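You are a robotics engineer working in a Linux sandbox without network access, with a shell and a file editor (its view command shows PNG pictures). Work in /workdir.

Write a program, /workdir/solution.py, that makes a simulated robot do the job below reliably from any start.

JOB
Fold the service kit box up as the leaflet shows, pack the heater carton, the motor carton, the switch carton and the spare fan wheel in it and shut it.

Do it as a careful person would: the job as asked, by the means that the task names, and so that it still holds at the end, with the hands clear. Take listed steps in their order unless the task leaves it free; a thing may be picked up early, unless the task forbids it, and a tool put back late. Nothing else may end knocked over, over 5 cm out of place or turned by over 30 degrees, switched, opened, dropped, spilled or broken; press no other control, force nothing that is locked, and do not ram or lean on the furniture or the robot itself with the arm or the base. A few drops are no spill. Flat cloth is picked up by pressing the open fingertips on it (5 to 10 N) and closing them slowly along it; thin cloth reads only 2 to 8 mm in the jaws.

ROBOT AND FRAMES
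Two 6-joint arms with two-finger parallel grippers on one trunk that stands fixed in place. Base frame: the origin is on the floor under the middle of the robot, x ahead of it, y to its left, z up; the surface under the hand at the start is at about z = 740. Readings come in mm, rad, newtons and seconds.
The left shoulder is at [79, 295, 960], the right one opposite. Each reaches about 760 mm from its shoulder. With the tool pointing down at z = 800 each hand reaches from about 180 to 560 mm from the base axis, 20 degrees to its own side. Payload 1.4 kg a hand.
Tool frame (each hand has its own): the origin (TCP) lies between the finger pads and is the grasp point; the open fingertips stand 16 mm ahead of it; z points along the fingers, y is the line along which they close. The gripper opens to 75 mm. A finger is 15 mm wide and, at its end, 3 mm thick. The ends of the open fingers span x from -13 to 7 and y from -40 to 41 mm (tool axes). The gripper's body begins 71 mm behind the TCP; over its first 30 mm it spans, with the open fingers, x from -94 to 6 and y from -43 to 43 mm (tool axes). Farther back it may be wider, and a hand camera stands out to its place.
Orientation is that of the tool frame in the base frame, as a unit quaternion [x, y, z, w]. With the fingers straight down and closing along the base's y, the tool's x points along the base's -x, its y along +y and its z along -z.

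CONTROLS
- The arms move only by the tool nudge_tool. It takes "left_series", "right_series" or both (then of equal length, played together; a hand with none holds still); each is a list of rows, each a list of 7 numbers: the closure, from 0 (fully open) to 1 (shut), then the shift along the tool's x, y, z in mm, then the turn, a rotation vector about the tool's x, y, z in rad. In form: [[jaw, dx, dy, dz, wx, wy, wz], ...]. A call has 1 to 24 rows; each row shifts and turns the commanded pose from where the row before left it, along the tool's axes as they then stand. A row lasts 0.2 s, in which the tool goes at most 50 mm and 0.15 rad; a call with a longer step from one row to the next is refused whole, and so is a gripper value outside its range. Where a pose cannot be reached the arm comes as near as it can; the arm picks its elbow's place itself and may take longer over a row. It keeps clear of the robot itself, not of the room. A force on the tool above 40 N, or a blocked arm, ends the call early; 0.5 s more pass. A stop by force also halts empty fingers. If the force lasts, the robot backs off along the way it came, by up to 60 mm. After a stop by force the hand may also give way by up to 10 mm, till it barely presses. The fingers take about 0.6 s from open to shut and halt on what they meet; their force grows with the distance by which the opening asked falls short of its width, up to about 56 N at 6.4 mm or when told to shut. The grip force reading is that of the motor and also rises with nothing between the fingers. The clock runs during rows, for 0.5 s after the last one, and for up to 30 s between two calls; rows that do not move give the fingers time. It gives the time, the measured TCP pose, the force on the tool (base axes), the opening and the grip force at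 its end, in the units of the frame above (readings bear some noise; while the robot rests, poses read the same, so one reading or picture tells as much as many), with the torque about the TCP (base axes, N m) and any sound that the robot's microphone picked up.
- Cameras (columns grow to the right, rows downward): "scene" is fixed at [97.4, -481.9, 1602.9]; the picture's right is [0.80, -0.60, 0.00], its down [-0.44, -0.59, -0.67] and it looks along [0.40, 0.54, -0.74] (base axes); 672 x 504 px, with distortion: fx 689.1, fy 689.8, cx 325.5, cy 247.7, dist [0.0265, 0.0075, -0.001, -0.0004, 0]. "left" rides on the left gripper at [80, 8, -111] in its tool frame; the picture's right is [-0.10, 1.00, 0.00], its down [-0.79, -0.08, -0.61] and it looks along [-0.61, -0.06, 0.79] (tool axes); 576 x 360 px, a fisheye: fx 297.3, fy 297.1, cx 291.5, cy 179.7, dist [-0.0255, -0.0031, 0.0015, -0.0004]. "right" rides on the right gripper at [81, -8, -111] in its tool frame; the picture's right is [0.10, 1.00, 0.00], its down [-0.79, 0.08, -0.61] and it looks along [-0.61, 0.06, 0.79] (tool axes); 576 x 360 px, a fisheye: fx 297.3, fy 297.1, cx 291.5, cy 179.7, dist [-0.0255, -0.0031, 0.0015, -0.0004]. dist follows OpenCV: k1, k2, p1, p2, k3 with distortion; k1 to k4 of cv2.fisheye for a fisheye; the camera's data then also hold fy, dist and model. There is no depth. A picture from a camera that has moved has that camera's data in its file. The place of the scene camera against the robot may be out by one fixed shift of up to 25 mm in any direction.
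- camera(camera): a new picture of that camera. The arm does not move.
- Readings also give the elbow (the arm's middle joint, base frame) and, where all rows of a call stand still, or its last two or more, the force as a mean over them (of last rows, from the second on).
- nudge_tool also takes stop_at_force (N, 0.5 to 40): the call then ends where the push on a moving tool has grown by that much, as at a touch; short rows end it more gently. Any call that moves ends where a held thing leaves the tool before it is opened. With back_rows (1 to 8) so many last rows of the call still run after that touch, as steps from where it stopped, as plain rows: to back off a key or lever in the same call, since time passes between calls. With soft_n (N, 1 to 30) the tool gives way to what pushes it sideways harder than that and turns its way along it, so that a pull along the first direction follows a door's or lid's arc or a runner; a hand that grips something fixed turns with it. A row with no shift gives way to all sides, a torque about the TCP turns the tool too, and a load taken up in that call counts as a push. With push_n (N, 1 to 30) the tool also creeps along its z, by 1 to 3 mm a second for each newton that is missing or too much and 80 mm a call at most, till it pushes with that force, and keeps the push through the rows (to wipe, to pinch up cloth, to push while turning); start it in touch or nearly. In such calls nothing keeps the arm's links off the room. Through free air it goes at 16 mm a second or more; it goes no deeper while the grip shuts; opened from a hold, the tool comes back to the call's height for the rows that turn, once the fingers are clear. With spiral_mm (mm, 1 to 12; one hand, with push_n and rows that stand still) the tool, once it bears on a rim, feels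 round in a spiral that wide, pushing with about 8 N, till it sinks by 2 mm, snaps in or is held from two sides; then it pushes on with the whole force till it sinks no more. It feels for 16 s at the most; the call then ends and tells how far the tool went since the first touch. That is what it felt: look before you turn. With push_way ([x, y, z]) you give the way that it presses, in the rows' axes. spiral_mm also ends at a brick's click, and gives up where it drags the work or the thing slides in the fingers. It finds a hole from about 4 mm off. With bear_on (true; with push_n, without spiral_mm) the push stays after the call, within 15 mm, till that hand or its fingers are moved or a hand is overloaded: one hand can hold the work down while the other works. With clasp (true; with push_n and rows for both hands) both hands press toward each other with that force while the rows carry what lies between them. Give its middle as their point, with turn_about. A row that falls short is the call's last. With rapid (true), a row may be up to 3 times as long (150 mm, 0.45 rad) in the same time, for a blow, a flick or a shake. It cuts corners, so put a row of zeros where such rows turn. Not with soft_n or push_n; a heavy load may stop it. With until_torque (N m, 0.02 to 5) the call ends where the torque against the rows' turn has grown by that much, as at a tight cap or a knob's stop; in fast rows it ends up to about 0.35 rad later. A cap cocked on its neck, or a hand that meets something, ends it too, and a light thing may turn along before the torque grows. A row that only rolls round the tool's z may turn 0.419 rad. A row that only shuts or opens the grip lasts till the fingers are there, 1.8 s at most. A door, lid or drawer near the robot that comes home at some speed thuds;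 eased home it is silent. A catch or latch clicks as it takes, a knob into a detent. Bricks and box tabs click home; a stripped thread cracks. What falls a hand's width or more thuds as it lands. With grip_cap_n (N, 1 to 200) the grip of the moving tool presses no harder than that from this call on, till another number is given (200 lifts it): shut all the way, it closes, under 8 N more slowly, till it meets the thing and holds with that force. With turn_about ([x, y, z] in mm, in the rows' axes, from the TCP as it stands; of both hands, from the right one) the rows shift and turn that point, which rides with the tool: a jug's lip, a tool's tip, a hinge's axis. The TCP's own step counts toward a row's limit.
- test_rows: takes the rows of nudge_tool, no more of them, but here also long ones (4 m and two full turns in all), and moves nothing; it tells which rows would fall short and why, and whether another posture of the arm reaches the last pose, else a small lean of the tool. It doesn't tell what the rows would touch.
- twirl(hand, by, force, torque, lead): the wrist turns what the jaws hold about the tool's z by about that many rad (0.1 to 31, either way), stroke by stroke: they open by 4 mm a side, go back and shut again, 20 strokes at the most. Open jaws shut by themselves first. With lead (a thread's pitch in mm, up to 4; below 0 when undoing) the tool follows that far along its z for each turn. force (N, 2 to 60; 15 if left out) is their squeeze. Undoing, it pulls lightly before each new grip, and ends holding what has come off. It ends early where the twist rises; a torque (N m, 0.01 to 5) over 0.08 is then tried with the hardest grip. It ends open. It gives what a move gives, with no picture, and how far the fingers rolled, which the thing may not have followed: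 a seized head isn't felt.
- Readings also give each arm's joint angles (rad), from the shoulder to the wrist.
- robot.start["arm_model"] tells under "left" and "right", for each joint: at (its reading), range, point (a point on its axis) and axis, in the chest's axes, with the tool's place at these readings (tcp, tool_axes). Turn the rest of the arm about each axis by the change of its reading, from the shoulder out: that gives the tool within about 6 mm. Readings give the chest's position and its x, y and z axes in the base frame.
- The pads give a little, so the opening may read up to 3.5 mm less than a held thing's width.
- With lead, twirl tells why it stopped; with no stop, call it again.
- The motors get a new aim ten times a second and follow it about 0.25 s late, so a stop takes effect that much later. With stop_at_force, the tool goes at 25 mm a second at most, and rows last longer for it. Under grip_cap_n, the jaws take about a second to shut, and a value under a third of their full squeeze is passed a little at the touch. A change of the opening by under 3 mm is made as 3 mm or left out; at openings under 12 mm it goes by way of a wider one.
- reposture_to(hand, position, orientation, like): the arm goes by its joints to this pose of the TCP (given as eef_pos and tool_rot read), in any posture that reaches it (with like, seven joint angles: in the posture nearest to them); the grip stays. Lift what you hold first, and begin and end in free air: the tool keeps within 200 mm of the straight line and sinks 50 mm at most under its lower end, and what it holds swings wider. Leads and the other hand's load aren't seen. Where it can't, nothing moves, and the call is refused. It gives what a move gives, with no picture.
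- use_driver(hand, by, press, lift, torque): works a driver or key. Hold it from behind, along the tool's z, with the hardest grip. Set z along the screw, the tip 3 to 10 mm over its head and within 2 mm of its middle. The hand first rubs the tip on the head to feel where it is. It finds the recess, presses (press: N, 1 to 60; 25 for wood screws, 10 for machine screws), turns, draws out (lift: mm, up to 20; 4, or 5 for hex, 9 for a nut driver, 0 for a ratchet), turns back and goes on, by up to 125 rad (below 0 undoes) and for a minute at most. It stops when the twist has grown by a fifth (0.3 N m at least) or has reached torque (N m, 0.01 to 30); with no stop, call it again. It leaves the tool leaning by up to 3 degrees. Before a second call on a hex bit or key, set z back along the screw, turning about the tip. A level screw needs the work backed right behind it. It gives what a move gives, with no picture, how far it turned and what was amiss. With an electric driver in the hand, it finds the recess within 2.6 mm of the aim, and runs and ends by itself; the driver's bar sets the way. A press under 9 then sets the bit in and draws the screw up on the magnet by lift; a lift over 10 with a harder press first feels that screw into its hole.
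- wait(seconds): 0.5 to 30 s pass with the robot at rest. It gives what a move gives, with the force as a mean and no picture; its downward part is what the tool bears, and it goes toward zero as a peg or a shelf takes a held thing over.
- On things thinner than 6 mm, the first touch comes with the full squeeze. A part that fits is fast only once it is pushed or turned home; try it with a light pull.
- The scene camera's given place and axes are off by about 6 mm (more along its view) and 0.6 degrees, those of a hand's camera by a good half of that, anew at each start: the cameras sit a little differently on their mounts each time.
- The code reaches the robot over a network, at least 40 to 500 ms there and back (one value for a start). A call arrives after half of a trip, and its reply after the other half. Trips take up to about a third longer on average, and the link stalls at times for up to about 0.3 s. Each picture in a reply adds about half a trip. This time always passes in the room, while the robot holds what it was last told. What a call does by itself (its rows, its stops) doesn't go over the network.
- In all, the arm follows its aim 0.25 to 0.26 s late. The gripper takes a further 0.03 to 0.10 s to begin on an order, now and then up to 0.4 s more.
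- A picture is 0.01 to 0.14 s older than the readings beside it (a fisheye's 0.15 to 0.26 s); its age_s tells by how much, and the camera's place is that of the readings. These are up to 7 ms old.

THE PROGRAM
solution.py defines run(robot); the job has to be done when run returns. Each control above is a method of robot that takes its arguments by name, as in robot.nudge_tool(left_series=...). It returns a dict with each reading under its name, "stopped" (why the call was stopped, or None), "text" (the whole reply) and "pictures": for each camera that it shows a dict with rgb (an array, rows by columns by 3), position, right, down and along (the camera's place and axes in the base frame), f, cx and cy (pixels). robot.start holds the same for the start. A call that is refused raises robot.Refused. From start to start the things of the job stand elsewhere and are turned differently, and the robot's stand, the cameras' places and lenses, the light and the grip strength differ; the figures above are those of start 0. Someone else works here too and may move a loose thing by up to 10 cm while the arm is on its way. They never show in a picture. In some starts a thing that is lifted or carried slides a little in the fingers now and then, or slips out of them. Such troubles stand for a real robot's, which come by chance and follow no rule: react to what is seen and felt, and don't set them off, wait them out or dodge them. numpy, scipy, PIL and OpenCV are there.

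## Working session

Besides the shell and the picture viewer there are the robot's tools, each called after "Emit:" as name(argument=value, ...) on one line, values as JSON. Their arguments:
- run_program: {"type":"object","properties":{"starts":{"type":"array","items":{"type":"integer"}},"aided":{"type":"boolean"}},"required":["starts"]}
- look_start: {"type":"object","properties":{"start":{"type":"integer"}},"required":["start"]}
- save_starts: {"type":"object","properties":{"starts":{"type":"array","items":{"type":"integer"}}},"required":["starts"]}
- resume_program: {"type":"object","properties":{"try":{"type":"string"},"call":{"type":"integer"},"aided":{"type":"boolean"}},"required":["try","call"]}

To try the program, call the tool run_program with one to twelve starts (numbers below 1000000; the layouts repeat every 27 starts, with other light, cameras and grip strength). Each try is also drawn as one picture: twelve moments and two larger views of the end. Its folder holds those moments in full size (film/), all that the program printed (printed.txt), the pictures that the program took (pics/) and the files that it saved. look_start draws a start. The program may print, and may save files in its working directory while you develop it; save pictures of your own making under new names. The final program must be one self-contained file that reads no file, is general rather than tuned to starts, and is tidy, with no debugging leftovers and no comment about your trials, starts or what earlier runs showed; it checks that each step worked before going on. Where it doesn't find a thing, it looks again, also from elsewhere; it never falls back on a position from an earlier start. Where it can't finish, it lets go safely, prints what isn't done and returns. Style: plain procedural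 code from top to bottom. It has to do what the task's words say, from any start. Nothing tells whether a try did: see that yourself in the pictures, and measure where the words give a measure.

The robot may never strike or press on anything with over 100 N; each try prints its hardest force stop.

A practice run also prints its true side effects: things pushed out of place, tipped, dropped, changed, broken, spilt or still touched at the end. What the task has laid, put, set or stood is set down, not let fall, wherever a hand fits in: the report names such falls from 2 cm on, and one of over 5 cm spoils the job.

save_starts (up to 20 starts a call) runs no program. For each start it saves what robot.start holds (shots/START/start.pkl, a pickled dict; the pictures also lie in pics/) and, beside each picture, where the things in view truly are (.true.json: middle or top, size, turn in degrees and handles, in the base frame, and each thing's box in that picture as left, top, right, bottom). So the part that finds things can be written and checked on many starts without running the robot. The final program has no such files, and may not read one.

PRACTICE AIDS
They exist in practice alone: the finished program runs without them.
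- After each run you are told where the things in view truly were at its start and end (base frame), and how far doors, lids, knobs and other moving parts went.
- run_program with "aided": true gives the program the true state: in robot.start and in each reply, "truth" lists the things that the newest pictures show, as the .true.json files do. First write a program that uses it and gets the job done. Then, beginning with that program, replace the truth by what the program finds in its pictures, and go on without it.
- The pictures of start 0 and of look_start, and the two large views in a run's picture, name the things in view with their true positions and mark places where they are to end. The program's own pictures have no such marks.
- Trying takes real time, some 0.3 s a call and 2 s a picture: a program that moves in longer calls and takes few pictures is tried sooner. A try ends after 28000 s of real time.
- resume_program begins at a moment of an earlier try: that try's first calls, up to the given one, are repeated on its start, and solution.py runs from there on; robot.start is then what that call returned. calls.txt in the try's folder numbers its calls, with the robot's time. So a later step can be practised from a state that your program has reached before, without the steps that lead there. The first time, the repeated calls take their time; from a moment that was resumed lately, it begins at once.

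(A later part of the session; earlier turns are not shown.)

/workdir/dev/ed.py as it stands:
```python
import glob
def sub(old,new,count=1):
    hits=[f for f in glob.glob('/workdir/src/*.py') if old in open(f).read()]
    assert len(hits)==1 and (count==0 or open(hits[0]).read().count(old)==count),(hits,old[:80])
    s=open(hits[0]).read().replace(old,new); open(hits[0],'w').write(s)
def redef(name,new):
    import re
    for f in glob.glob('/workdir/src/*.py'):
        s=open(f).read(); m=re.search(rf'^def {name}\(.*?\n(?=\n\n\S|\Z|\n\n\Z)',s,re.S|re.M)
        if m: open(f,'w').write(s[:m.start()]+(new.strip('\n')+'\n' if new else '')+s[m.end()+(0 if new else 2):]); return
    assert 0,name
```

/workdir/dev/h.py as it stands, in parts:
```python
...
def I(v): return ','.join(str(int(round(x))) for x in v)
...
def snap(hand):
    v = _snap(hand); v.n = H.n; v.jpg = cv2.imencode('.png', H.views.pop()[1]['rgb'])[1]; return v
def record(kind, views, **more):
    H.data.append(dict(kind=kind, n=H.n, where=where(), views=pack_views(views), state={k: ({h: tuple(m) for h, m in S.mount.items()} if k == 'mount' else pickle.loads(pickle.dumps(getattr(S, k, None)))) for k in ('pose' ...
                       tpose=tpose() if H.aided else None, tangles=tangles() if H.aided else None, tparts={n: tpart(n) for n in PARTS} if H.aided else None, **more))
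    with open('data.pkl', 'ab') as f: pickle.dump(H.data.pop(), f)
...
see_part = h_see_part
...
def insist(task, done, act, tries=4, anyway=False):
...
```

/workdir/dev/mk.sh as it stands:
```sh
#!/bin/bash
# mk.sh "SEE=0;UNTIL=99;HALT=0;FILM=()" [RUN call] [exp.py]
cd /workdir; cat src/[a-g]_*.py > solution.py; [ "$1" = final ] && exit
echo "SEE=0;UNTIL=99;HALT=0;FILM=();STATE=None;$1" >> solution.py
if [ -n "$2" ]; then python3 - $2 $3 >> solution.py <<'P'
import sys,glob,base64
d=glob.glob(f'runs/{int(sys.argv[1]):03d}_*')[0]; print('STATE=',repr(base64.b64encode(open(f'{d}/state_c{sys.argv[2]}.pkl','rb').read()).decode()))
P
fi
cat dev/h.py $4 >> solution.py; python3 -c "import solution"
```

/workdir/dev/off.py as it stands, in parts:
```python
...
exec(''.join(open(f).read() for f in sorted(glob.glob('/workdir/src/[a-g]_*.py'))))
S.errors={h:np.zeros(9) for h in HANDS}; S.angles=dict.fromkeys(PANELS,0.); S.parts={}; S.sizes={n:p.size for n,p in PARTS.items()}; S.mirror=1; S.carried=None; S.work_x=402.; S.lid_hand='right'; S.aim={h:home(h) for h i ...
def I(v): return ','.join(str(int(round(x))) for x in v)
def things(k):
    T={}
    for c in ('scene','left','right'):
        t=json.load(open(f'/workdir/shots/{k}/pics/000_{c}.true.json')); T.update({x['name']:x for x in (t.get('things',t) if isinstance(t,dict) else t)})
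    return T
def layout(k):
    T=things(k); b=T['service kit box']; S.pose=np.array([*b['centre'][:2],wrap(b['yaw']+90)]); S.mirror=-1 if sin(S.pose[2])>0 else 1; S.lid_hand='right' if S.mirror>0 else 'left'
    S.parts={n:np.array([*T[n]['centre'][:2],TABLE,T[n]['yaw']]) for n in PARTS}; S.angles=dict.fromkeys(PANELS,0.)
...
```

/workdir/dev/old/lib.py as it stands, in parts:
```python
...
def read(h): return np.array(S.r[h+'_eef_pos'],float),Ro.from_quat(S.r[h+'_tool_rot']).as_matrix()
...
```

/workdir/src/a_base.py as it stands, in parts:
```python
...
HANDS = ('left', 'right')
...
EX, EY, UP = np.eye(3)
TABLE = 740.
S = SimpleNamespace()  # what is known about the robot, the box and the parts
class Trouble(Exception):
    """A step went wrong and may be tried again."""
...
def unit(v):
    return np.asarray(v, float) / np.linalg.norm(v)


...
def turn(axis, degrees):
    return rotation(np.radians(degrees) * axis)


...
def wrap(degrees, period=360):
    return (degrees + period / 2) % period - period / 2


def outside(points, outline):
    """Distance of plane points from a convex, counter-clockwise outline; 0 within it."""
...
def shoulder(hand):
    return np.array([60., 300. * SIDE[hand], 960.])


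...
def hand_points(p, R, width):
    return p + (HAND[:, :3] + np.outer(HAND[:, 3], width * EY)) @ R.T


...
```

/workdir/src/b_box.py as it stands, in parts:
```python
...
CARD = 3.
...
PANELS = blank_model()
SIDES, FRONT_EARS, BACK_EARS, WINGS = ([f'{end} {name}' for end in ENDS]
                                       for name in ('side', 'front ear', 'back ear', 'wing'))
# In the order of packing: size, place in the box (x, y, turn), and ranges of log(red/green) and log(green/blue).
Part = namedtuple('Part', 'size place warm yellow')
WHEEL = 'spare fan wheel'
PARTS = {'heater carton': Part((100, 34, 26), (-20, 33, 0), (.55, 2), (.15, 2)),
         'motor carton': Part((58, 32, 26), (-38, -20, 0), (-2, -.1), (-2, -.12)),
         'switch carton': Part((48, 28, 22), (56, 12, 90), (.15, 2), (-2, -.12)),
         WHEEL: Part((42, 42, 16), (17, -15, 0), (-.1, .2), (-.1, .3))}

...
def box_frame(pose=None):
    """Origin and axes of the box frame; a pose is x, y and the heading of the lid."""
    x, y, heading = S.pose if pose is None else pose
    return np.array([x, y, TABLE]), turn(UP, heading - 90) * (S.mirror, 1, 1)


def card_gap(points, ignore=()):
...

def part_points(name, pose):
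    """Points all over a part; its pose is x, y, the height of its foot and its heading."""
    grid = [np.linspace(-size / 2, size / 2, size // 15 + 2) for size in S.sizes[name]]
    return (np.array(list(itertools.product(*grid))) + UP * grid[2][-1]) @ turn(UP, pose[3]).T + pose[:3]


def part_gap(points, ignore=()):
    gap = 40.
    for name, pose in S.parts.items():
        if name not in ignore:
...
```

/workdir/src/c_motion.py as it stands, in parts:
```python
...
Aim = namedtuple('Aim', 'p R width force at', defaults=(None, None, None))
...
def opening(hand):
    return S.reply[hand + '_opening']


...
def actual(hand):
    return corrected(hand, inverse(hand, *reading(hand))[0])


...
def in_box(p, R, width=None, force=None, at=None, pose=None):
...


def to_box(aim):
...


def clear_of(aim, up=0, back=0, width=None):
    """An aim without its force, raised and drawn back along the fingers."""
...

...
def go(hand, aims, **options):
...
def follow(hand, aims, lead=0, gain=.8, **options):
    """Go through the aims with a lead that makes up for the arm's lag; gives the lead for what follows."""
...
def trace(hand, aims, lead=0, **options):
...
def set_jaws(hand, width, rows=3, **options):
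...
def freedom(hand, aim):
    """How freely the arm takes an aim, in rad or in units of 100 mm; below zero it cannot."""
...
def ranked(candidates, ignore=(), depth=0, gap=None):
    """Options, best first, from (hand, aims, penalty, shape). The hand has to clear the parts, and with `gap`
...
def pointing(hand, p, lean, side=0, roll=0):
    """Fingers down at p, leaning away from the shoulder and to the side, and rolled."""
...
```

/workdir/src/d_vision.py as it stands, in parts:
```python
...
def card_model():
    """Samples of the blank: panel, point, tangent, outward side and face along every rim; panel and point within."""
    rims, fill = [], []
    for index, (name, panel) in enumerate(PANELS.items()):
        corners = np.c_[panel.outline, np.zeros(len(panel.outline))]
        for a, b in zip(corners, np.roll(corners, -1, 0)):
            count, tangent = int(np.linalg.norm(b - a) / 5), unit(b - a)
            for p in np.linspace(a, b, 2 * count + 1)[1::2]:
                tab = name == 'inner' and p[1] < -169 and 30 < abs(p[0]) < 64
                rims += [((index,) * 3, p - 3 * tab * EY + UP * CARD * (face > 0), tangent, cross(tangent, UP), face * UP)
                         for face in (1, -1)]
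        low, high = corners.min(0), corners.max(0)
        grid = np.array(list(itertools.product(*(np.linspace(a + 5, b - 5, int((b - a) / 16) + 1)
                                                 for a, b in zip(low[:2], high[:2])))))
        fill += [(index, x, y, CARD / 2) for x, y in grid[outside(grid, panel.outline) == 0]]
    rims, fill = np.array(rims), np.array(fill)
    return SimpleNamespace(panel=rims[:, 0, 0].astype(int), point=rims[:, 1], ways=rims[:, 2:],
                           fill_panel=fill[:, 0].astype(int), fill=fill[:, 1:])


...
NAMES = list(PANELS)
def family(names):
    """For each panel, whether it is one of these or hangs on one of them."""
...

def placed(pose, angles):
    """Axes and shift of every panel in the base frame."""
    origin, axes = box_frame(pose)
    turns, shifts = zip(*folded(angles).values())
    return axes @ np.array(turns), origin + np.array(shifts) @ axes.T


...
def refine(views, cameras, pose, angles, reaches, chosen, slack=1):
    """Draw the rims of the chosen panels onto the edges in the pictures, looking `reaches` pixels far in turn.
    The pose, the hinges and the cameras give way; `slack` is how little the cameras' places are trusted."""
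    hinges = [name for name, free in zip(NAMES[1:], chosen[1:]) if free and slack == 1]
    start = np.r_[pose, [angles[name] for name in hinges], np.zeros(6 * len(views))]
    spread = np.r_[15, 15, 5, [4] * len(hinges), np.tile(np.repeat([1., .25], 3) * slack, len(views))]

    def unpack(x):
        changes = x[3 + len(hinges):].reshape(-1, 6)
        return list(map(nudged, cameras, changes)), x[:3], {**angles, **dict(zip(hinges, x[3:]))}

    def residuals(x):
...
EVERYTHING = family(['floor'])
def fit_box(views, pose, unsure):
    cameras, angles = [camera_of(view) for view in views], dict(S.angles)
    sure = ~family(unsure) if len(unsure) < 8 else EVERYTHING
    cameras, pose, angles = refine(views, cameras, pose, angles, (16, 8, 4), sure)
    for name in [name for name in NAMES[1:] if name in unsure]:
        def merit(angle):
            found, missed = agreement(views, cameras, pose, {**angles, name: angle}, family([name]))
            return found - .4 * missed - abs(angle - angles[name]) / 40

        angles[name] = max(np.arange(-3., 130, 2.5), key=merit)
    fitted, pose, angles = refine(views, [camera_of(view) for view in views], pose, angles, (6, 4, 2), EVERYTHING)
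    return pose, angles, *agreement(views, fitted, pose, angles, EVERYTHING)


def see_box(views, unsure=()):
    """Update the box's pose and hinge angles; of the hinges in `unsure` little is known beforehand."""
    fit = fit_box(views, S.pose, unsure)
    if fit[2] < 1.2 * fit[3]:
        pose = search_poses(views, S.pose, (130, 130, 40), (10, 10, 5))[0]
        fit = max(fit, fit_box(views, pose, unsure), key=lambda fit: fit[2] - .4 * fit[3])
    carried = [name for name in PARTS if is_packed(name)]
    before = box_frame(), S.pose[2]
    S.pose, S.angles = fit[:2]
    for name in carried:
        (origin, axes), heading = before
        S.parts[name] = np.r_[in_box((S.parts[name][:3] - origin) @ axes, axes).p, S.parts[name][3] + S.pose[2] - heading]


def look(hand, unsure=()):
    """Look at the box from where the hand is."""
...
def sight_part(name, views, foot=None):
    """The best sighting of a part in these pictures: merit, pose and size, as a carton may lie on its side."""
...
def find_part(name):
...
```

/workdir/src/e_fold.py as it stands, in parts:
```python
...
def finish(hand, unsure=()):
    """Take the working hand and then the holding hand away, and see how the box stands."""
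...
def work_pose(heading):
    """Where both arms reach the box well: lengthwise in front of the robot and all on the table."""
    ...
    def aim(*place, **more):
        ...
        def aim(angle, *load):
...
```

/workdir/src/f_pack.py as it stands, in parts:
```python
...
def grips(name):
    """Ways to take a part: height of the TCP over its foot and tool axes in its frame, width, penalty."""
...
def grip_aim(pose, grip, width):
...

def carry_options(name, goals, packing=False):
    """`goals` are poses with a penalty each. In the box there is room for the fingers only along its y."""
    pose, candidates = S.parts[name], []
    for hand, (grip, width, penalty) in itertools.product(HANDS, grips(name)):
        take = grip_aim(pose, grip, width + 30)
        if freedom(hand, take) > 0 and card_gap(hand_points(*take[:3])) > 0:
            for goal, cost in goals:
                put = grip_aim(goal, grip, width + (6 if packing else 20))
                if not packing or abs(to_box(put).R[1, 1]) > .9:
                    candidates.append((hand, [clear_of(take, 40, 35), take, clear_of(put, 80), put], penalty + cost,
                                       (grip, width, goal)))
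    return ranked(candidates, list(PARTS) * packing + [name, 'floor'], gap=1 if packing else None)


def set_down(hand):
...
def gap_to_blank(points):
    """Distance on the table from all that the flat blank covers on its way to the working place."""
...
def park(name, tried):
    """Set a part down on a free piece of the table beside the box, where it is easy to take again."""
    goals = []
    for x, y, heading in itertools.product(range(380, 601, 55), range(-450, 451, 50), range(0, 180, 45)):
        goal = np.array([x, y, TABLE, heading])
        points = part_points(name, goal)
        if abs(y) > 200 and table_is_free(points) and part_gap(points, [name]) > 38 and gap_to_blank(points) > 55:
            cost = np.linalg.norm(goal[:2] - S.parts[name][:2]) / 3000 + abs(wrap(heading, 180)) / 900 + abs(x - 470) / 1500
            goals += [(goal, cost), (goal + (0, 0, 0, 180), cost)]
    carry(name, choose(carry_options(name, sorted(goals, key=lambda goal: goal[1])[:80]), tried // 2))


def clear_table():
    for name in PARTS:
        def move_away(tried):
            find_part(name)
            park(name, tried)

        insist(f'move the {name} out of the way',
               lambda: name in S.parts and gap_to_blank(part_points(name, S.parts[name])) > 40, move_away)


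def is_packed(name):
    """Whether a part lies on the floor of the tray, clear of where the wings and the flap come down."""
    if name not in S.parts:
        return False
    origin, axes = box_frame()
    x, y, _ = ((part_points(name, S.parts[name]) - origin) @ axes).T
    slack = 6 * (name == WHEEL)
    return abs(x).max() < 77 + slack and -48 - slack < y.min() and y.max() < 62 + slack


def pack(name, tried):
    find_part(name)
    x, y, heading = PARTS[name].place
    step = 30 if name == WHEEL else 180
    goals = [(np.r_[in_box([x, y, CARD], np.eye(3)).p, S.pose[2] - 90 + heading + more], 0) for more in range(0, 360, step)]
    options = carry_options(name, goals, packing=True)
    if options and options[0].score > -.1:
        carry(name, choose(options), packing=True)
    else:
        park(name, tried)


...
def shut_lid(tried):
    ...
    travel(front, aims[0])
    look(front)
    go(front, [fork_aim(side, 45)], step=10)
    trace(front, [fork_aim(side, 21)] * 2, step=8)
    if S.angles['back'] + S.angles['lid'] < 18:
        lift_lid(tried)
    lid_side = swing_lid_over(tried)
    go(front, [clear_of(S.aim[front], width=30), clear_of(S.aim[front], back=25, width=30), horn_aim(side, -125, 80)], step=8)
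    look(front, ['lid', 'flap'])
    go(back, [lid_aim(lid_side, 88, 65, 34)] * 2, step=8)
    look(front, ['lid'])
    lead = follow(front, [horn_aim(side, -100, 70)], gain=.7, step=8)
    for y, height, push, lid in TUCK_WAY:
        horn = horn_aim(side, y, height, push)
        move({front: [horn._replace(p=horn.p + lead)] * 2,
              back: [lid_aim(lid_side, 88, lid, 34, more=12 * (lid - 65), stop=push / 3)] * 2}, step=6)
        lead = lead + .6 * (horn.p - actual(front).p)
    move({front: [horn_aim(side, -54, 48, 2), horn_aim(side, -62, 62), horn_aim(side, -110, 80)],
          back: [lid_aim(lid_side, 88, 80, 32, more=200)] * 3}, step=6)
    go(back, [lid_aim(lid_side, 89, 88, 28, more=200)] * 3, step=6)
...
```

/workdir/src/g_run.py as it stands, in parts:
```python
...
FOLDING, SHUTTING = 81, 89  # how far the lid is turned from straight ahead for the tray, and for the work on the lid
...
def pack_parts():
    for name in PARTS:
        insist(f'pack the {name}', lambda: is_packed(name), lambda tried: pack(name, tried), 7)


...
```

View /workdir/v/s.png

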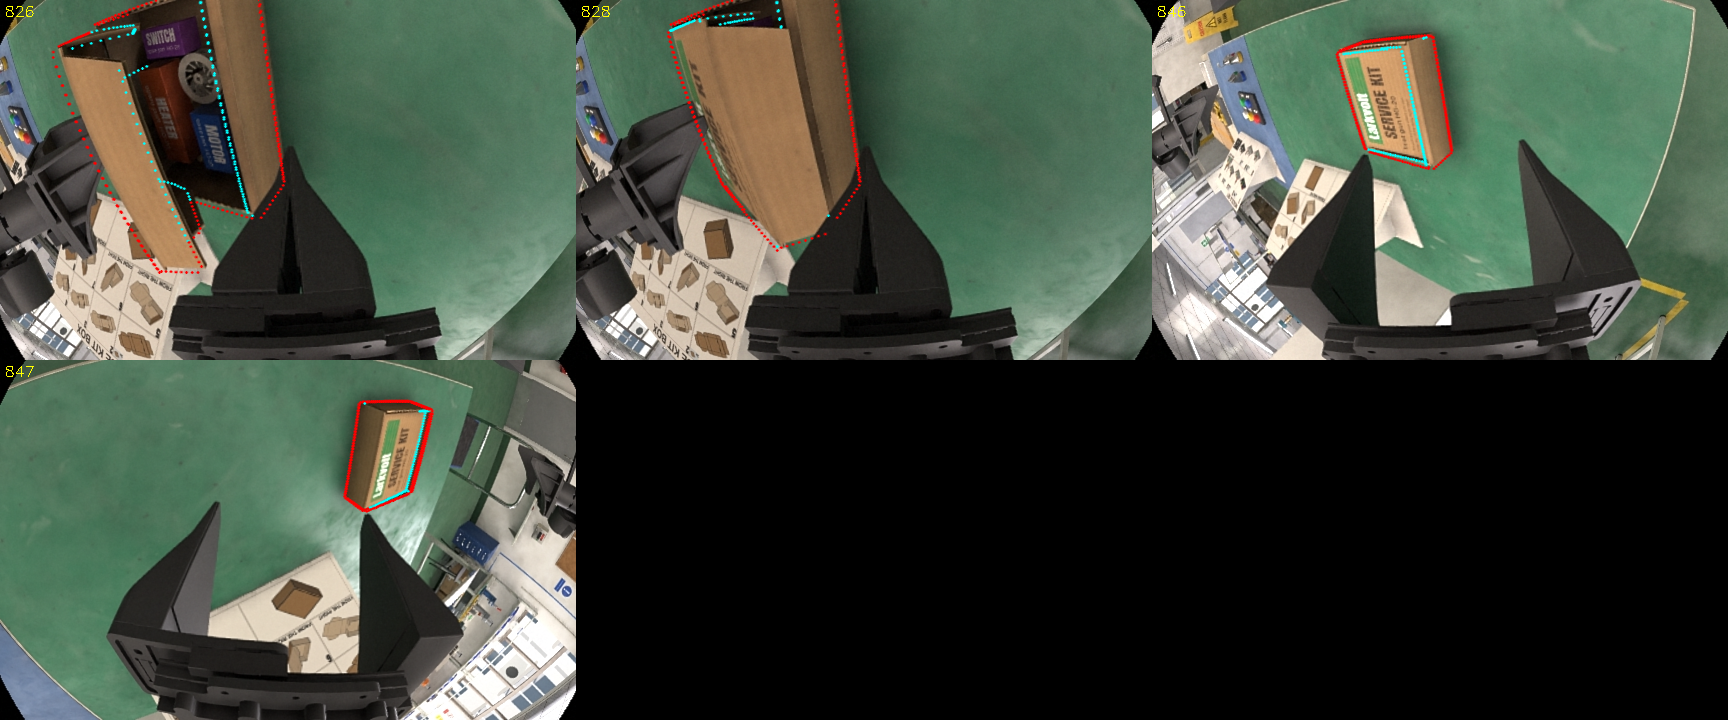

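```bash
cd /workdir; sed -n '215,$p' src/e_fold.py
```

```text
def push_aim(name, angles, spot, R, push=0, gap=0, fingers=SHUT_FINGERS):
    """Shut fingers against the outer face of a panel, with their tips at the blank's point `spot`."""
    axes, shift = folded(bent(angles))[name]
    points = np.array([*spot[:2], 0]) + fingers @ R.T @ axes
    points = points[outside(points[:, :2], PANELS[name].outline) < .5]
    touch = points[points[:, 2].argmax()]
    return in_box(shift + axes @ [*spot[:2], -touch[2] - gap], R, 0, axes[:, 2] * push if push else None,
                  shift + axes @ [*touch[:2], 0])


def one_finger(R, direction):
    """The shut fingers' surface without the back of the finger that lies toward `direction`."""
    keep = SHUT_FINGERS[:, 1] * (R[:, 1] @ direction) < 0
    return SHUT_FINGERS * np.c_[np.ones(len(keep)), keep, np.ones(len(keep))]


def push_shapes(spot, facing, weight):
    """Ways for either hand to point down at a spot: hand, tool axes, penalty. Tool x should lie toward `facing`."""
    p = in_box(spot, np.eye(3)).p
    for hand, lean, side, roll in itertools.product(HANDS, (0, 12, 24), (-15, 0, 15), (0, -50, 50, -100, 100)):
        R = to_box(Aim(p, pointing(hand, p, lean, side, roll))).R
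        yield hand, R, (lean + abs(side)) / 200 + weight * (1 - R[:, 0] @ facing)


def push(plan, shapes, spots, tried, unsure, steady=False, **clearance):
    """Hold the blank at one of `spots` and play a plan, which gives the ways in, along and out for a shape."""
    def outline(shape):
        way_in, arc, way_out = plan(*shape)
        return [way_in[0], arc[0], arc[len(arc) * 5 // 9], arc[-1], way_out[0]]

    options = ranked(((hand, outline(shape), penalty, shape) for hand, shape, penalty in shapes), **clearance)
    _, hand, aims, shape = with_hold(options, spots, tried)
    travel(hand, aims[0])
    look(hand)
    way_in, arc, way_out = plan(*shape)
    go(hand, way_in, step=12)
    lead = 0
    for first in range(0, len(arc), 2):
        lead = follow(hand, arc[first:first + 2], lead * steady, step=8, spin=.08)
    follow(hand, arc[-1:], lead * steady, step=8)
    go(hand, way_out, step=12)
    finish(hand, unsure)


def crease_side(name, tried):
    """Push a side far over, so that it springs back to nearly upright."""
    panel, far = PANELS[name], 130
    radius = panel.length - 16

    def plan(offset, R):
        def aim(angle, *load):
            return push_aim(name, {name: angle}, on_hinge(name, offset) + panel.out * radius, R, *load)

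        start = S.angles[name]
        arc = [aim(angle, .6 * crease_torque(name, angle) / np.interp(angle, [90, 115], [panel.length, radius])
                   * min(1, (angle - start) / (.35 * angle + 10.4)))
               for angle in np.linspace(start, far, int((far - start) / 12) + 2)]
        press = aim(148, 1)._replace(force=box_frame()[1] @ (-4.5 * panel.out - 21 * UP))
        way_out = [press] * 4 + [aim(132, 4), aim(110, 1.5, 2), aim(88, 0, 10), clear_of(aim(88, 0, 10), 60)]
        return [clear_of(aim(start, 0, 12), 70), aim(start, 0, 12)], arc, way_out

    shapes = [(hand, (offset, R), penalty) for offset in (-35, 0, 35)
              for hand, R, penalty in push_shapes(on_hinge(name, offset), -panel.out, .1)]
    across = -panel.out[0]
    spots = [(45 * across, 0), (45 * across, 45), (45 * across, -45), (30 * across, 93), (30 * across, -93)]
    push(plan, shapes, spots, tried, [name], steady=True)


def nudge_side(name, tried):
    """Stand a side upright again after the work on its ears has let it sag."""
    spot = on_hinge(name, -35) + PANELS[name].out * 32

    def plan(R):
        start, end = (push_aim(name, {name: angle}, spot, R, 0, 12) for angle in (S.angles[name], 78))
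        return [clear_of(start, 70), start], [push_aim(name, {name: 92 + 6 * tried}, spot, R, 3)], [end, clear_of(end, 70)]

    shapes = [(hand, (R,), penalty) for hand, R, penalty in push_shapes(spot, UP, 0)]
    push(plan, shapes, [(0, 25), (-30, 25), (30, 25), (0, 60), (0, 93)], 0, [name])


def fold_ear(name, tried, far=145):
    """Swing an ear round, well past the right angle."""
    panel = PANELS[name]
    side = panel.parent

    def plan(R):
        def aim(angle, *load):
            give = np.interp(angle, [0, 30, 90, 150], [0, 6, 0, -6]) * (S.angles['front'] < 60)
            return push_aim(name, {name: angle, side: S.angles[side] + give}, panel.hinge + panel.out * 42, R, *load)

        start = S.angles[name]
        arc = [aim(angle, crease_torque(name, angle) / 42) for angle in np.linspace(start, far, int((far - start) / 15) + 2)]
        way_out = [aim(far - 25), aim(far - 50, 0, 2), aim(80, 0, 8)]
        return [clear_of(aim(start, 0, 10), 75), aim(start, 0, 10)], arc, way_out + [clear_of(way_out[-1], 70)]

    corner = np.sign(panel.hinge) * (86.5, 65.5, 0)
    shapes = [(hand, (R,), penalty) for hand, R, penalty in push_shapes(corner, -np.sign(corner) * (.2, 1, 0), .15)]
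    away = -panel.out[1]
    spots = [(0, 35 * away), (45, 35 * away), (-45, 35 * away), (0, 0)]
    if away > 0 or S.angles['front'] < 20:
        spots.insert(0, (0, 93 * away))
    push(plan, shapes, spots, tried, [name, side])


def iron_wing(name, tried):
    """Lay a wing flat on the lid, so that it springs back to just over upright and slips into the tray."""
    panel, far = PANELS[name], 178
    axis = hinge_axis(name)

    def plan(offset, side, roll, most):
        start = S.angles[name]

        def aim(angle, load=0, gap=0, back=0):
            lean = np.interp(angle, [70, 110, 150], [-5, most / 3, most] if abs(roll) < 50 else [10, .6 * most, most])
            R = turn(axis, lean) @ turn(panel.out, side) @ turn(UP, roll) @ frame(-UP, panel.out)
            radius = np.interp(angle, [70, 150, 178], [15, 17, 23])
            force = (crease_torque(name, angle) / np.interp(angle, [140, 165], [panel.length, radius])
                     * min(1, (angle - start) / (.4 * angle + 8.4)))
            return push_aim(name, {name: angle, 'back': back, 'lid': 0}, on_hinge(name, offset) + panel.out * radius,
                            R, force * load, gap)

        first, last = aim(start, 0, 12, S.angles['back']), aim(95, 0, 14, 8)
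        return ([clear_of(first, 65), first, aim(start, back=S.angles['back'] / 2), aim(start)],
                [aim(angle, 1) for angle in np.linspace(start, far, 9)],
                [aim(155, .5), aim(135, .3, 1), aim(115, .1, 4), last, clear_of(last, 60)])

    rolls = [(roll, most, abs(roll) / 300 + (32 - most) / 150) for roll in (-30, 0, 30) for most in (32, 24)]
    rolls += [(roll, most, .03 + (50 - most) / 150) for roll in (-105, -90, 90, 105) for most in (50, 44)]
    shapes = [(S.lid_hand, (offset, side, roll, most), abs(side) / 200 + penalty)
              for offset in (0, 14) for side in (-20, -10, 0, 10, 20) for roll, most, penalty in rolls]
    push(plan, shapes, TRAY_SPOTS, tried, [name, 'flap'], ignore=(name, 'lid'), gap=5)


TRAY_SPOTS = [(0, -35), (-40, -35), (40, -35)]


# ---------------------------------------------------------------- the front wall

ROLL_X = 58  # where along the wall the fingers work, so that the gripper's body comes to lie over the other tab


# Angles of the front wall, its top strip and the inner wall; the fingertip's reach along the inner wall; the tilt of
# the hand; its force inward and downward; and how far outside the front wall the other fingertip is, once it is open.
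RAISE_WAY = ((15, 7, 43, 29, 45, 1.4, -.7), (35, 10, 50, 24, 45, 2.9, .3), (55, 11, 52, 22, 45, 3.4, 1.8),
             (68, 11, 52, 24, 45, 2.6, 2.7, 8))
OVER_WAY = ((83, 9, 48, 37, 45, 3, 1.7, 0), (84, 11, 64, 37, 33, 2.2, 2.5, 0), (85, 12, 80, 36, 20, 1.4, 4.5, 0))
PRESS_WAY = ((86, 10, 92, 36, 12, 1, 8, 1), (87, 10, 98, 36, 8, 0, 14, 1), (88, 10, 104, 36, 4, 0, 20, 2),
             (89, 12, 111, 37, 0, 0, 23, 2), (89, 14, 118, 37, 0, 0, 26, 2))


def roll_aim(R0, front, top, inner, reach, tilt, inward=0, down=0, gap=None):
    T, width = turn(EX, tilt), 0
    p = to_box(push_aim('inner', {'front': front, 'top': top, 'inner': inner}, (ROLL_X, -125 - reach), T @ R0,
                        fingers=SHUT_FINGERS if gap is None else one_finger(R0, -EY))).p
    if gap is not None:
        normal = np.array([0, sin(front), cos(front)])
        width = ((p - PANELS['front'].hinge) @ normal + CARD / 2 + gap) / (T @ EY @ normal)
    return in_box(p - T @ EY * width / 2, T @ R0, width, inward * EY - down * UP, p)


def tip_inner_wall(hand, R0, lead, shift):
    """Press the inner wall down over the ears. They bar its way unless the front wall is just short of upright."""
    def aim(way):
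        aim = roll_aim(R0, *way)
        return aim._replace(p=aim.p + box_frame()[1] @ EY * shift)

    lead = trace(hand, [aim(way) for way in OVER_WAY for _ in range(2)], lead, step=6, spin=.08)
    for way in PRESS_WAY:
        lead = follow(hand, [aim(way)] * 4, lead * (1, 1, 0), step=4, spin=.06)
        if actual(hand).p[2] < TABLE + 34:
            return True
    return False


def heel_aim(lean, height, width, press=0):
    """Fingers astride the doubled wall, leaning so far that the heel of the gripper bears on its top."""
    R, p = upright('inner', lean, -1), np.array([ROLL_X, -65, height])
    return in_box(p, R, width, -UP * press if press else None, p + R @ [-90, 0, -87])


def roll_front_wall(tried):
    """Stand the front wall up, roll its inner half over the ears and press until the tabs click into the slots."""
    hand, R0 = other(S.lid_hand), upright('inner', 16, -1)

    def plan():
        front, top, inner = (S.angles[name] for name in ('front', 'top', 'inner'))
        touch = roll_aim(R0, front, top, inner, np.interp(front, [0, 40], [34, 22]), 45)
        start = in_box(to_box(touch).p - 18 * EY, to_box(touch).R, 0)
        return [clear_of(start, 60), start, touch] + [roll_aim(R0, *way) for way in RAISE_WAY if way[0] > front + 8]

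    outline = plan()[:2] + [roll_aim(R0, *way) for way in (RAISE_WAY[2], OVER_WAY[0], PRESS_WAY[-1])]
    with_hold([Option(.2, hand, outline + [heel_aim(27, 17, 13, 27)], None)],
              [(0, 25), (0, 10), (-30, 25), (30, 25), (-30, 45), (0, 45)])
    travel(hand, outline[0])
    look(hand)
    go(hand, plan()[:2], step=8)
    lead = trace(hand, plan()[2:], gain=.7, step=6, spin=.08, grip_cap_n=200)
    S.angles.update(front=50, top=12, inner=40)  # where the wall springs back to if it does not lock
    if not any(tip_inner_wall(hand, R0, lead / 2, shift) for shift in (0, -3.5, 3.5, -7)):
        raise Trouble('the inner wall does not give way')
    go(hand, [roll_aim(R0, 90, 25, 133, 38, 0, 0, 6, 1)._replace(width=0)] * 7, step=4, spin=.06)
    if not 5 < opening(hand) < 20:
        raise Trouble('the inner wall did not come down')
    go(hand, [heel_aim(16, 22, 13)] * 3 + [heel_aim(27, 22, 13)] * 3, step=4, spin=.06)
    S.clicked = False
    for press in (14, 26):
        go(hand, [heel_aim(27, 17, 13, press)] * 5, step=4, spin=.06)
    extra = 2
    for _ in range(10):
        go(hand, [heel_aim(27, 17, 8, 27)] * 5, step=4, spin=.06)
        go(hand, [heel_aim(27, 17, 13, 27)] * 5, step=4, spin=.06)
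        extra -= S.clicked
        if not extra:
            break
    S.latched = S.clicked
    go(hand, [heel_aim(27, 23, 13), heel_aim(27, 23, 30), clear_of(heel_aim(27, 23, 30), 60, 20)], step=8)
    S.angles.update(dict.fromkeys(['front', 'top', 'inner'] + SIDES + FRONT_EARS, 89) if S.latched else {})
    finish(hand, [] if S.latched else ['front', 'inner'] + SIDES + FRONT_EARS)


# ---------------------------------------------------------------- the back wall

def tip_aim(offset, R0, angle, width, press=0):
    """The fingers round the front wall of the tray, which is tipped by `angle` about the back wall's crease."""
    T, crease = turn(EX, -angle), on_hinge('back', offset)
    return in_box(crease + T @ [0, -134.5, 24], T @ R0, width, -UP * press if press else None, crease)


def crease_back_wall(tried):
    """Fold the back wall by tipping the tray up onto it and down again, with the table holding the lid."""
    shapes = [(offset, upright('inner', lean, flip), abs(lean) / 500)
              for offset in (0, -45, 45) for lean in range(-32, 33, 8) for flip in (1, -1)]
    candidates = [(S.lid_hand, [clear_of(tip_aim(offset, R0, 0, 36), back=60), tip_aim(offset, R0, 0, 36),
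                                tip_aim(offset, R0, 45, 9, 8), tip_aim(offset, R0, 88, 9, 8)],
                   penalty + abs(offset) / 1000, (offset, R0)) for offset, R0, penalty in shapes]
    _, hand, aims, grip = choose(ranked(candidates, ['front', 'top', 'inner'] + FRONT_EARS, gap=6), tried)
    travel(hand, aims[0])
    look(hand)
    go(hand, [tip_aim(*grip, 0, 36)], step=12)
    set_jaws(hand, 0, 6, grip_cap_n=22)
    if not 5 < opening(hand) < 16:
        raise Trouble('the front wall is not between the fingers')
    go(hand, [tip_aim(*grip, angle, 0, min(8, angle / 4)) for angle in (*range(11, 89, 11), 88)], step=12, spin=.09)
    go(hand, [tip_aim(*grip, angle, 0, 3) for angle in (*range(77, -1, -11), 0)], step=12, spin=.09)
    go(hand, [tip_aim(*grip, 0, width) for width in (0, 20, 36)] + [clear_of(tip_aim(*grip, 0, 36), back=60)], step=12)
    S.angles['back'] = 35
    finish(hand, ['back'])


def flatten_lid(tried):
    """Press the lid down onto the table again, where its wings and its flap can be pinched up."""
    def plan(R):
        def aim(back, press=0, lift=0):
            axes, shift = folded(bent({'back': back, 'lid': 0}))['lid']
            return in_box(shift + axes @ [0, 140, CARD + lift], R, 0, -axes[:, 2] * press if press else None)

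        start = S.angles['back']
        arc = [aim(start * k, press) for k, press in ((.7, 2), (.4, 4), (.1, 6), (0, 14))]
        return [clear_of(aim(start, 0, 15), 70), aim(start, 0, 15)], arc, [aim(0), clear_of(aim(0), 80)]

    shapes = [(hand, (R,), penalty) for hand, R, penalty in push_shapes(np.array([0, 140, 0]), UP, 0)
              if hand == S.lid_hand]
    push(plan, shapes, TRAY_SPOTS, tried, ['back'], ignore=('lid', 'back'), gap=8)
```

```bash
cd /workdir; cat > /tmp/t1.py <<'E'
exec(open('/workdir/dev/off.py').read())
for roll in (0,20,40,60,90,-40,-60,-90):
    out=[]
    for lean in (30,40,45,50,55,60,65,70):
        best=0
        for d in range(560,790,4):
            p=shoulder('left')*(1,1,0)+np.array([d,0,TABLE+(10 if abs(roll)<70 else 24)])
            if freedom('left',Aim(p,pointing('left',p,lean,0,roll),75 if abs(roll)<70 else 0))>.04: best=d
        out.append(best)
    print(roll,out)
for k,n in ((0,'motor carton'),(0,'switch carton'),(2,'heater carton'),(7,'motor carton'),(9,'motor carton')):
    layout(k); print(k,n,[(round(np.linalg.norm((S.parts[n][:3]-shoulder(h))[:2])), round(wrap(S.parts[n][3]-np.degrees(np.arctan2(*(S.parts[n][:3]-shoulder(h))[1::-1])),180))) for h in HANDS], things(k).get('leaflet',{}).get('centre'))
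E
python3 /tmp/t1.py
```

```text
0 [620, 660, 680, 0, 0, 0, 0, 0]
20 [620, 664, 684, 0, 0, 0, 0, 0]
40 [628, 672, 692, 708, 724, 0, 0, 0]
60 [640, 680, 696, 716, 0, 0, 0, 0]
90 [656, 692, 708, 724, 736, 744, 752, 756]
-40 [628, 672, 692, 708, 724, 0, 0, 0]
-60 [640, 680, 696, 716, 0, 0, 0, 0]
-90 [656, 692, 708, 724, 736, 744, 752, 756]
0 motor carton [(674, -43), (747, 88)] None
0 switch carton [(696, -83), (640, 44)] None
2 heater carton [(676, -10), (736, -60)] None
7 motor carton [(717, 80), (1028, 45)] None
9 motor carton [(688, 0), (758, -48)] None
```

```bash
cd /workdir; python3 - <<'E'
exec(open('/workdir/dev/ed.py').read())
# vision: label, limits, fixed hinges
sub("""        fill += [(index, x, y, CARD / 2) for x, y in grid[outside(grid, panel.outline) == 0]]""",
"""        fill += [(index, x, y, CARD / 2) for x, y in grid[outside(grid, panel.outline) == 0]
                 if name != 'lid' or y > 175]  # the label on the lid is as green as the table""")
sub("""    hinges = [name for name, free in zip(NAMES[1:], chosen[1:]) if free and slack == 1]""",
"""    hinges = [name for name in loose_hinges() if chosen[NAMES.index(name)] and slack == 1]""")
sub("""def placed(pose, angles):""",'''def loose_hinges():
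    return [name for name in NAMES[1:] if not (S.latched and name in LOCKED)]


def placed(pose, angles):''')
sub("""    sure = ~family(unsure) if len(unsure) < 8 else EVERYTHING
""","""    unsure = [name for name in loose_hinges() if name in unsure]
    sure = ~family(unsure) if len(unsure) < 8 else EVERYTHING
""")
sub("""    for name in [name for name in NAMES[1:] if name in unsure]:
        def merit""","""    for name in unsure:
        def merit""")
sub("""max(np.arange(-3., 130, 2.5), key=merit)""","""max(np.arange(-3., 125 if name in WINGS + ['inner', 'flap'] else 103, 2.5), key=merit)""")
sub("""# In the order of packing""","""LOCKED = {'front': 89, 'top': 86, 'inner': 94, **dict.fromkeys(SIDES + FRONT_EARS, 90)}  # by the front wall's tabs
# In the order of packing""")
sub("""    S.angles.update(dict.fromkeys(['front', 'top', 'inner'] + SIDES + FRONT_EARS, 89) if S.latched else {})
    finish(hand, [] if S.latched else ['front', 'inner'] + SIDES + FRONT_EARS)""","""    S.angles.update(LOCKED if S.latched else {})
    finish(hand, ['front', 'inner'] + SIDES + FRONT_EARS)""")
redef('part_points','''
def part_points(name, pose):
    """Points all over a part; its pose is x, y, the height of its foot and its heading."""
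    size = np.array(S.sizes[name])
    grid = np.array(list(itertools.product(*(np.linspace(-1, 1, length // 15 + 2) for length in size))))
    if name == WHEEL:
        grid[:, :2] /= np.maximum(1, np.hypot(*grid[:, :2].T))[:, None]
    return (grid + UP) * size / 2 @ turn(UP, pose[3]).T + pose[:3]
''')
redef('carry_options','''
def carry_options(name, goals, packing=False):
    """`goals` are poses with a penalty each. In the tray there is room for the fingers only along its y."""
    pose, candidates = S.parts[name], []
    for hand, (grip, width, penalty) in itertools.product(HANDS, grips(name)):
        take = grip_aim(pose, grip, width + (12 if in_tray(pose[None, :3]) else 30))
        if freedom(hand, take) > .06 and card_gap(hand_points(*take[:3])) > 0:
            for goal, cost in goals:
                put = grip_aim(goal, grip, width + (6 if packing else 20))
                if not packing or abs(to_box(put).R[1, 1]) > .9:
                    candidates.append((hand, [clear_of(take, 45, 35), take, clear_of(put, 80), put], penalty + cost,
                                       (grip, width, goal)))
    return ranked(candidates, list(PARTS) * packing + [name, 'floor'], gap=1 if packing else None)
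''')
redef('carry','''
def take_up(name, option):
    """Close in on a part, looking at it on the way, and grip it gently."""
    hand, grip, take, lead = option.hand, option.shape[0], option.aims[1], 0
    travel(hand, option.aims[0])
    for up, back, allowed in ((18, 14, 20), (0, 0, 8)):
        if not see_part(name, [snap(hand)]):
            raise Trouble(f'the {name} is no longer there')
        planned, take = take, grip_aim(S.parts[name], grip, take.width)
        if np.linalg.norm(take.p - planned.p) > allowed or freedom(hand, take) < 0:
            raise Trouble(f'the {name} has been moved')
        lead = follow(hand, [clear_of(take, up, back)], lead, step=10)
    set_jaws(hand, 0, 6, grip_cap_n=12)
    S.carried = hand, (part_points(name, S.parts.pop(name)) - take.p) @ take.R


def carry(name, option, packing=False):
    hand, (grip, width, goal) = option.hand, option.shape

    def check_grip():
        if abs(opening(hand) - width + 1.5) > 6:
            raise Trouble(f'the {name} is not in the fingers')

    take_up(name, option)
    check_grip()
    go(hand, [clear_of(actual(hand), 25, 10, 0)], step=10)
    check_grip()
    put = grip_aim(goal, grip, 0)
    travel(hand, clear_of(put, 62 if packing else 25, width=None), step=20)
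    check_grip()
    if packing:
        held = actual(hand).p - put.p + goal[:3]
        merit, seen, _ = sight_part(name, [snap(hand)], held[2])
        slide = (seen[:3] - held) * (merit > .3) if merit else 0
        put = put._replace(p=put.p - np.clip(slide, -15, 15))
    trace(hand, [clear_of(put, height) for height in (45, 15, 0)[not packing:]], step=8)
    check_grip()
    S.carried, S.parts[name] = None, goal
    set_jaws(hand, width + (6 if packing else 20))
    go(hand, [clear_of(S.aim[hand], 10, 15), clear_of(S.aim[hand], 55, 25)], step=10)
    see_part(name, [snap(hand)])
    finish(hand)


def rake(name, tried):
    """Draw a part nearer that is beyond the grip's reach, with the shut fingers hooked over its far edge."""
    def plan(hand, lean, roll):
        pose, half = S.parts[name], np.array(S.sizes[name]) / 2
        out = unit((pose[:3] - shoulder(hand)) * (1, 1, 0))
        edge = pose[:3] + out / abs(out @ turn(UP, pose[3]) / half).max() + UP * 2 * half[2]
        hook = Aim(edge + 9 * out - UP, pointing(hand, edge, lean, 0, roll), 0, -3 * UP)
        drawn = hook._replace(p=hook.p - 80 * out)
        return [clear_of(hook, 50, 35, 75), clear_of(hook, 16), hook, drawn, clear_of(drawn, 50)]

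    shapes = itertools.product(HANDS, range(35, 71, 5), (90, -90))
    _, hand, aims, shape = choose(ranked(((shape[0], plan(*shape), shape[1] / 300, shape) for shape in shapes),
                                         [name], gap=10), tried // 2)
    travel(hand, aims[0])
    before = S.parts[name]
    if not see_part(name, [snap(hand)]) or np.linalg.norm((S.parts[name] - before)[:2]) > 30:
        raise Trouble(f'the {name} has been moved')
    aims = plan(*shape)
    lead = trace(hand, [aims[0]._replace(width=0), aims[1]], step=10)
    follow(hand, aims[2:], lead * (1, 1, 0), step=6)
    S.parts[name][:2] += (aims[3].p - aims[2].p)[:2]
    go(hand, [clear_of(aims[4], back=35, width=75)])
    see_part(name, [snap(hand)])
    finish(hand)
''')
sub("""    carry(name, choose(carry_options(name, sorted(goals, key=lambda goal: goal[1])[:80]), tried // 2))""",
"""    options = carry_options(name, sorted(goals, key=lambda goal: goal[1])[:80])
    if not options and S.parts[name][0] > 560:
        rake(name, tried)
    else:
        carry(name, choose(options, tried // 2))""")
redef('clear_table','''
def handle(task, name, done, act):
    """Work on a part until the task is done, and look for it whenever it is lost from sight."""
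    insist(task, lambda: name in S.parts and done(part_points(name, S.parts[name])),
           lambda tried: act(name, tried) if name in S.parts else find_part(name), 9)


def clear_table():
    for name in PARTS:
        handle(f'move the {name} out of the way', name, lambda points: gap_to_blank(points) > 40, park)
''')
redef('is_packed','''
def in_tray(points, margin=0):
    """Whether points lie within the tray, clear of where the wings and the flap come down."""
    origin, axes = box_frame()
    x, y, _ = ((points - origin) @ axes).T
    return S.latched and abs(x).max() < 78 - margin and -50 + margin < y.min() and y.max() < 64 - margin


def free_places(name):
    """Poses on the tray's floor with room for a part and for the fingertips beside it, the best first."""
    length, width, _ = S.sizes[name]
    places = []
    for x, y, heading in itertools.product(range(-60, 61, 4), range(-32, 49, 4), (0, 90)):
        pose = np.r_[in_box([x, y, CARD], np.eye(3)).p, S.pose[2] - 90 + heading]
        points, span = part_points(name, pose), (length if heading else width) / 2 + 7
        fingers = [in_box([x + along, y + across, 15], np.eye(3)).p for along in (-8, 8) for across in (-span, span)]
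        gap = part_gap(np.vstack([points, fingers]), [name])
        if in_tray(points, 6) and gap > 1 and span < 38:
            away = np.subtract((x, y, heading), PARTS[name].place) * (1, 1, .3)
            places.append((np.linalg.norm(away) - 2.5 * min(gap, 7), pose))
    return [pose for _, pose in sorted(places, key=lambda place: place[0])]
''')
redef('pack','''
def pack(name, tried):
    """Carry a part into the tray, or, if no grip suits both places, to where it can be gripped anew."""
    for place in free_places(name)[:12:3]:
        goals = [(place + (0, 0, 0, more), 0) for more in range(0, 360, 30 if name == WHEEL else 180)]
        options = carry_options(name, goals, packing=True)
        if options and options[0].score > -.1:
            return carry(name, choose(options), packing=True)
    park(name, tried)
''')
sub("""        insist(f'pack the {name}', lambda: is_packed(name), lambda tried: pack(name, tried), 7)""","""        handle(f'pack the {name}', name, in_tray, pack)""")
sub("""    carried = [name for name in PARTS if is_packed(name)]""","""    carried = [name for name, pose in S.parts.items() if in_tray(pose[None, :3])]""")
sub("""    look(front, ['lid', 'flap'])
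""","")
sub("""    look(front, ['lid'])
""","""    S.angles.update(lid=66, flap=55)
    look(front)
""")
sub("(-20, 33, 0)","(-20, 32, 0)"); sub("(-38, -20, 0)","(-40, -20, 0)"); sub("(17, -15, 0)","(16, -20, 0)")
E
sed -i "s/S.carried=None; S.work_x/S.carried=None; S.latched=False; S.work_x/" dev/off.py
sed -i "s/'errors', 'mount', 'parts', 'carried')/'errors', 'mount', 'parts', 'carried', 'latched')/" dev/h.py
cat > dev/t_pack.py <<'E'
exec(open('/workdir/dev/off.py').read())
def table_is_free(p): return p[:,0].min()>300 and p[:,0].max()<640
def choose(o,skip=0):
    if not o: raise Trouble('none')
    return o[0]
def carry(name,o,packing=False): out.append(f"{name[:2]}{'P' if packing else '>'+I(o.shape[2][[0,1,3]])}:{o.hand[0]}{o.score:.2f}"); S.parts[name]=o.shape[2]
class Done(Exception): pass
_rake=rake
def travel(hand,aim): raise Done(hand)
def rake(name,tried):
    global choose
    c=choose; got=[]
    def choose(o,skip=0): got.append(c(o)); return got[0]
    try: _rake(name,tried)
    except Done: o=got[0]; S.parts[name][:2]+=(o.aims[3].p-o.aims[2].p)[:2]; out.append(f'{name[:2]} RAKE {o.shape} {o.score:.2f}')
    finally: choose=c
def back_off(): out.append('TROUBLE')
def review(*a): pass
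for k in map(int,sys.argv[1:]) if sys.argv[1:] else range(27):
    layout(k); S.latched=False; out=[]; t=time.time()
    try:
        clear_table(); out.append('|')
        S.pose=work_pose(SHUTTING); S.latched=True; S.angles.update({n:89 for n in PANELS},back=4,lid=0,flap=60); S.angles.update(dict.fromkeys(WINGS,99))
        pack_parts()
    except GiveUp as e: out.append(f'GIVEUP {e}')
    print(k,*out,f'{time.time()-t:.0f}s',flush=True)
E
(python3 dev/t_pack.py 0 1 2 3 4 5 6 7 8 9 10 11 12 13 > /tmp/a.txt 2>&1 & python3 dev/t_pack.py $(seq 14 26) > /tmp/b.txt 2>&1; wait); cat /tmp/a.txt /tmp/b.txt | grep -v '^Could' | cut -c1-260
```

```text
0 | heP:l0.20 mo RAKE ('left', 55, 90) 0.12 moP:l0.02 sw RAKE ('right', 40, 90) 0.17 swP:r0.06 spP:r0.25 4s
1 sp>435,-350,180:r0.26 | heP:l0.25 moP:l0.20 swP:r0.22 spP:r0.25 5s
2 mo>380,300,180:l0.11 sw>435,-450,45:r0.06 | he RAKE ('left', 65, 90) -0.02 heP:l0.09 moP:l0.30 swP:r0.27 spP:r0.25 6s
3 mo>435,350,180:l0.24 | heP:l0.25 moP:l0.30 swP:r0.27 spP:r0.24 3s
4 sw>490,-350,0:r0.21 | heP:l0.25 mo>490,350,180:l-0.09 moP:l0.30 swP:r0.27 sp>490,-350,0:r-0.01 spP:r0.25 7s
5 he>490,300,0:l0.27 sp>490,-450,180:r0.23 | heP:l0.25 moP:l0.02 swP:r0.27 spP:r0.25 6s
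6 sp>490,-400,180:r0.12 | heP:l0.25 moP:l0.30 swP:r0.03 spP:r0.25 3s
7 sw>490,-350,180:r0.23 | heP:l0.25 mo RAKE ('left', 65, 90) -0.05 mo>490,450,0:l-0.09 moP:l0.25 swP:r0.27 spP:r0.25 6s
8 mo>600,350,0:l-0.13 sp>380,-300,180:r0.22 | heP:l-0.08 moP:l0.20 swP:r0.27 spP:r0.30 7s
9 he>435,300,180:l0.26 sp>490,-450,0:r0.22 | heP:l0.25 mo RAKE ('left', 60, 90) 0.06 moP:l0.02 swP:r0.27 spP:r0.25 8s
10 he>435,350,0:l0.27 sw>435,-350,0:r0.17 sp>490,-450,0:r0.22 | heP:l0.25 moP:l0.02 swP:r0.27 spP:r0.30 8s
11 sw>435,-350,180:r0.24 sp>490,-450,180:r0.18 | heP:l0.25 moP:l0.26 swP:r0.27 spP:r0.25 8s
12 | heP:l-0.00 mo>490,350,0:l0.08 moP:l0.20 swP:r0.27 spP:r0.30 3s
13 sw>435,-350,0:r0.22 sp>545,-300,0:r0.08 | heP:l0.25 moP:l0.02 swP:r0.27 spP:r0.25 5s
14 sw>435,-350,0:r0.19 sp>545,-300,0:r0.11 | heP:l0.25 moP:l0.25 swP:r0.27 spP:r0.25 5s
15 | heP:l0.00 moP:l0.30 swP:r0.06 spP:r0.25 2s
16 mo>490,400,0:l0.26 | heP:l0.20 moP:l0.20 swP:r0.27 spP:r0.25 3s
17 mo>600,450,0:l0.07 sw>490,-300,0:r0.19 sp>380,-300,180:r0.20 | heP:l0.20 moP:l0.20 swP:r0.27 spP:r0.30 10s
18 sw>490,-350,0:r0.22 sp>435,-450,0:r0.18 | heP:l0.23 moP:l0.20 swP:r0.27 spP:r0.25 7s
19 he>435,300,180:l0.24 mo>490,-450,0:r0.03 | heP:l0.25 moP:r0.20 sw>490,-450,180:r0.15 swP:r0.27 spP:r0.25 6s
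20 sw>435,-300,0:r0.18 | heP:l0.25 moP:l0.20 swP:r0.27 spP:r0.30 4s
21 sw>490,-350,0:r0.09 | heP:l0.25 moP:l0.03 swP:r0.27 sp>490,300,0:l-0.10 spP:l0.30 5s
22 he>490,350,180:l0.26 sw>435,-450,180:r0.24 | heP:l0.25 mo>490,350,0:l-0.09 moP:l0.20 swP:r0.27 spP:r0.01 6s
23 he>435,450,180:l0.25 sw>435,-450,0:r0.19 | heP:l0.25 moP:l0.03 swP:r0.27 spP:r0.30 4s
24 he>380,400,180:l0.18 | heP:l0.25 moP:l0.30 swP:r0.06 spP:r0.25 3s
25 sp>435,-350,180:r0.22 | heP:l0.25 moP:l0.20 swP:r0.06 spP:r0.25 6s
26 he>435,400,180:l0.24 sw>490,-350,180:r0.22 sp>380,-350,180:r0.18 | heP:l0.25 mo>490,350,0:l0.11 moP:l0.30 swP:r0.27 spP:r0.25 10s
```

```bash
cd /workdir; dev/mk.sh "SEE=2;HALT=0;UNTIL=99;FILM=()"; cat dev/lg.sh
```

```text
#!/bin/bash
# lg.sh [RUN] ; V=1 shows moves; A=from call, N=lines
d=$(ls -d /workdir/runs/${1:+$(printf %03d $1)}* | tail -1)
awk -v a=${A:-0} -v v=${V:-0} '{ if (match($0,/^#[0-9]+/)) n=substr($0,2,RLENGTH-1)+0; if (n<a) next; if ($0 ~ /^#[0-9]/ && $0 !~ /STOP|>>/ && (v==0 || $2 ~ /^(travel|go_home|settle)/)) next; if (v==0 && $0 ~ /SEE#/ && $0 !~ /BAD|review/) next; print }' $d/log.txt | grep -v -E "${X:-^zzz}" | sed -E 's/ o0 g4.//g; s/ \| *$//; s/np.float64//g' | cut -c1-${W:-150} | if [ -n "$A" ]; then head -${N:-60}; else tail -${N:-60}; fi
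```

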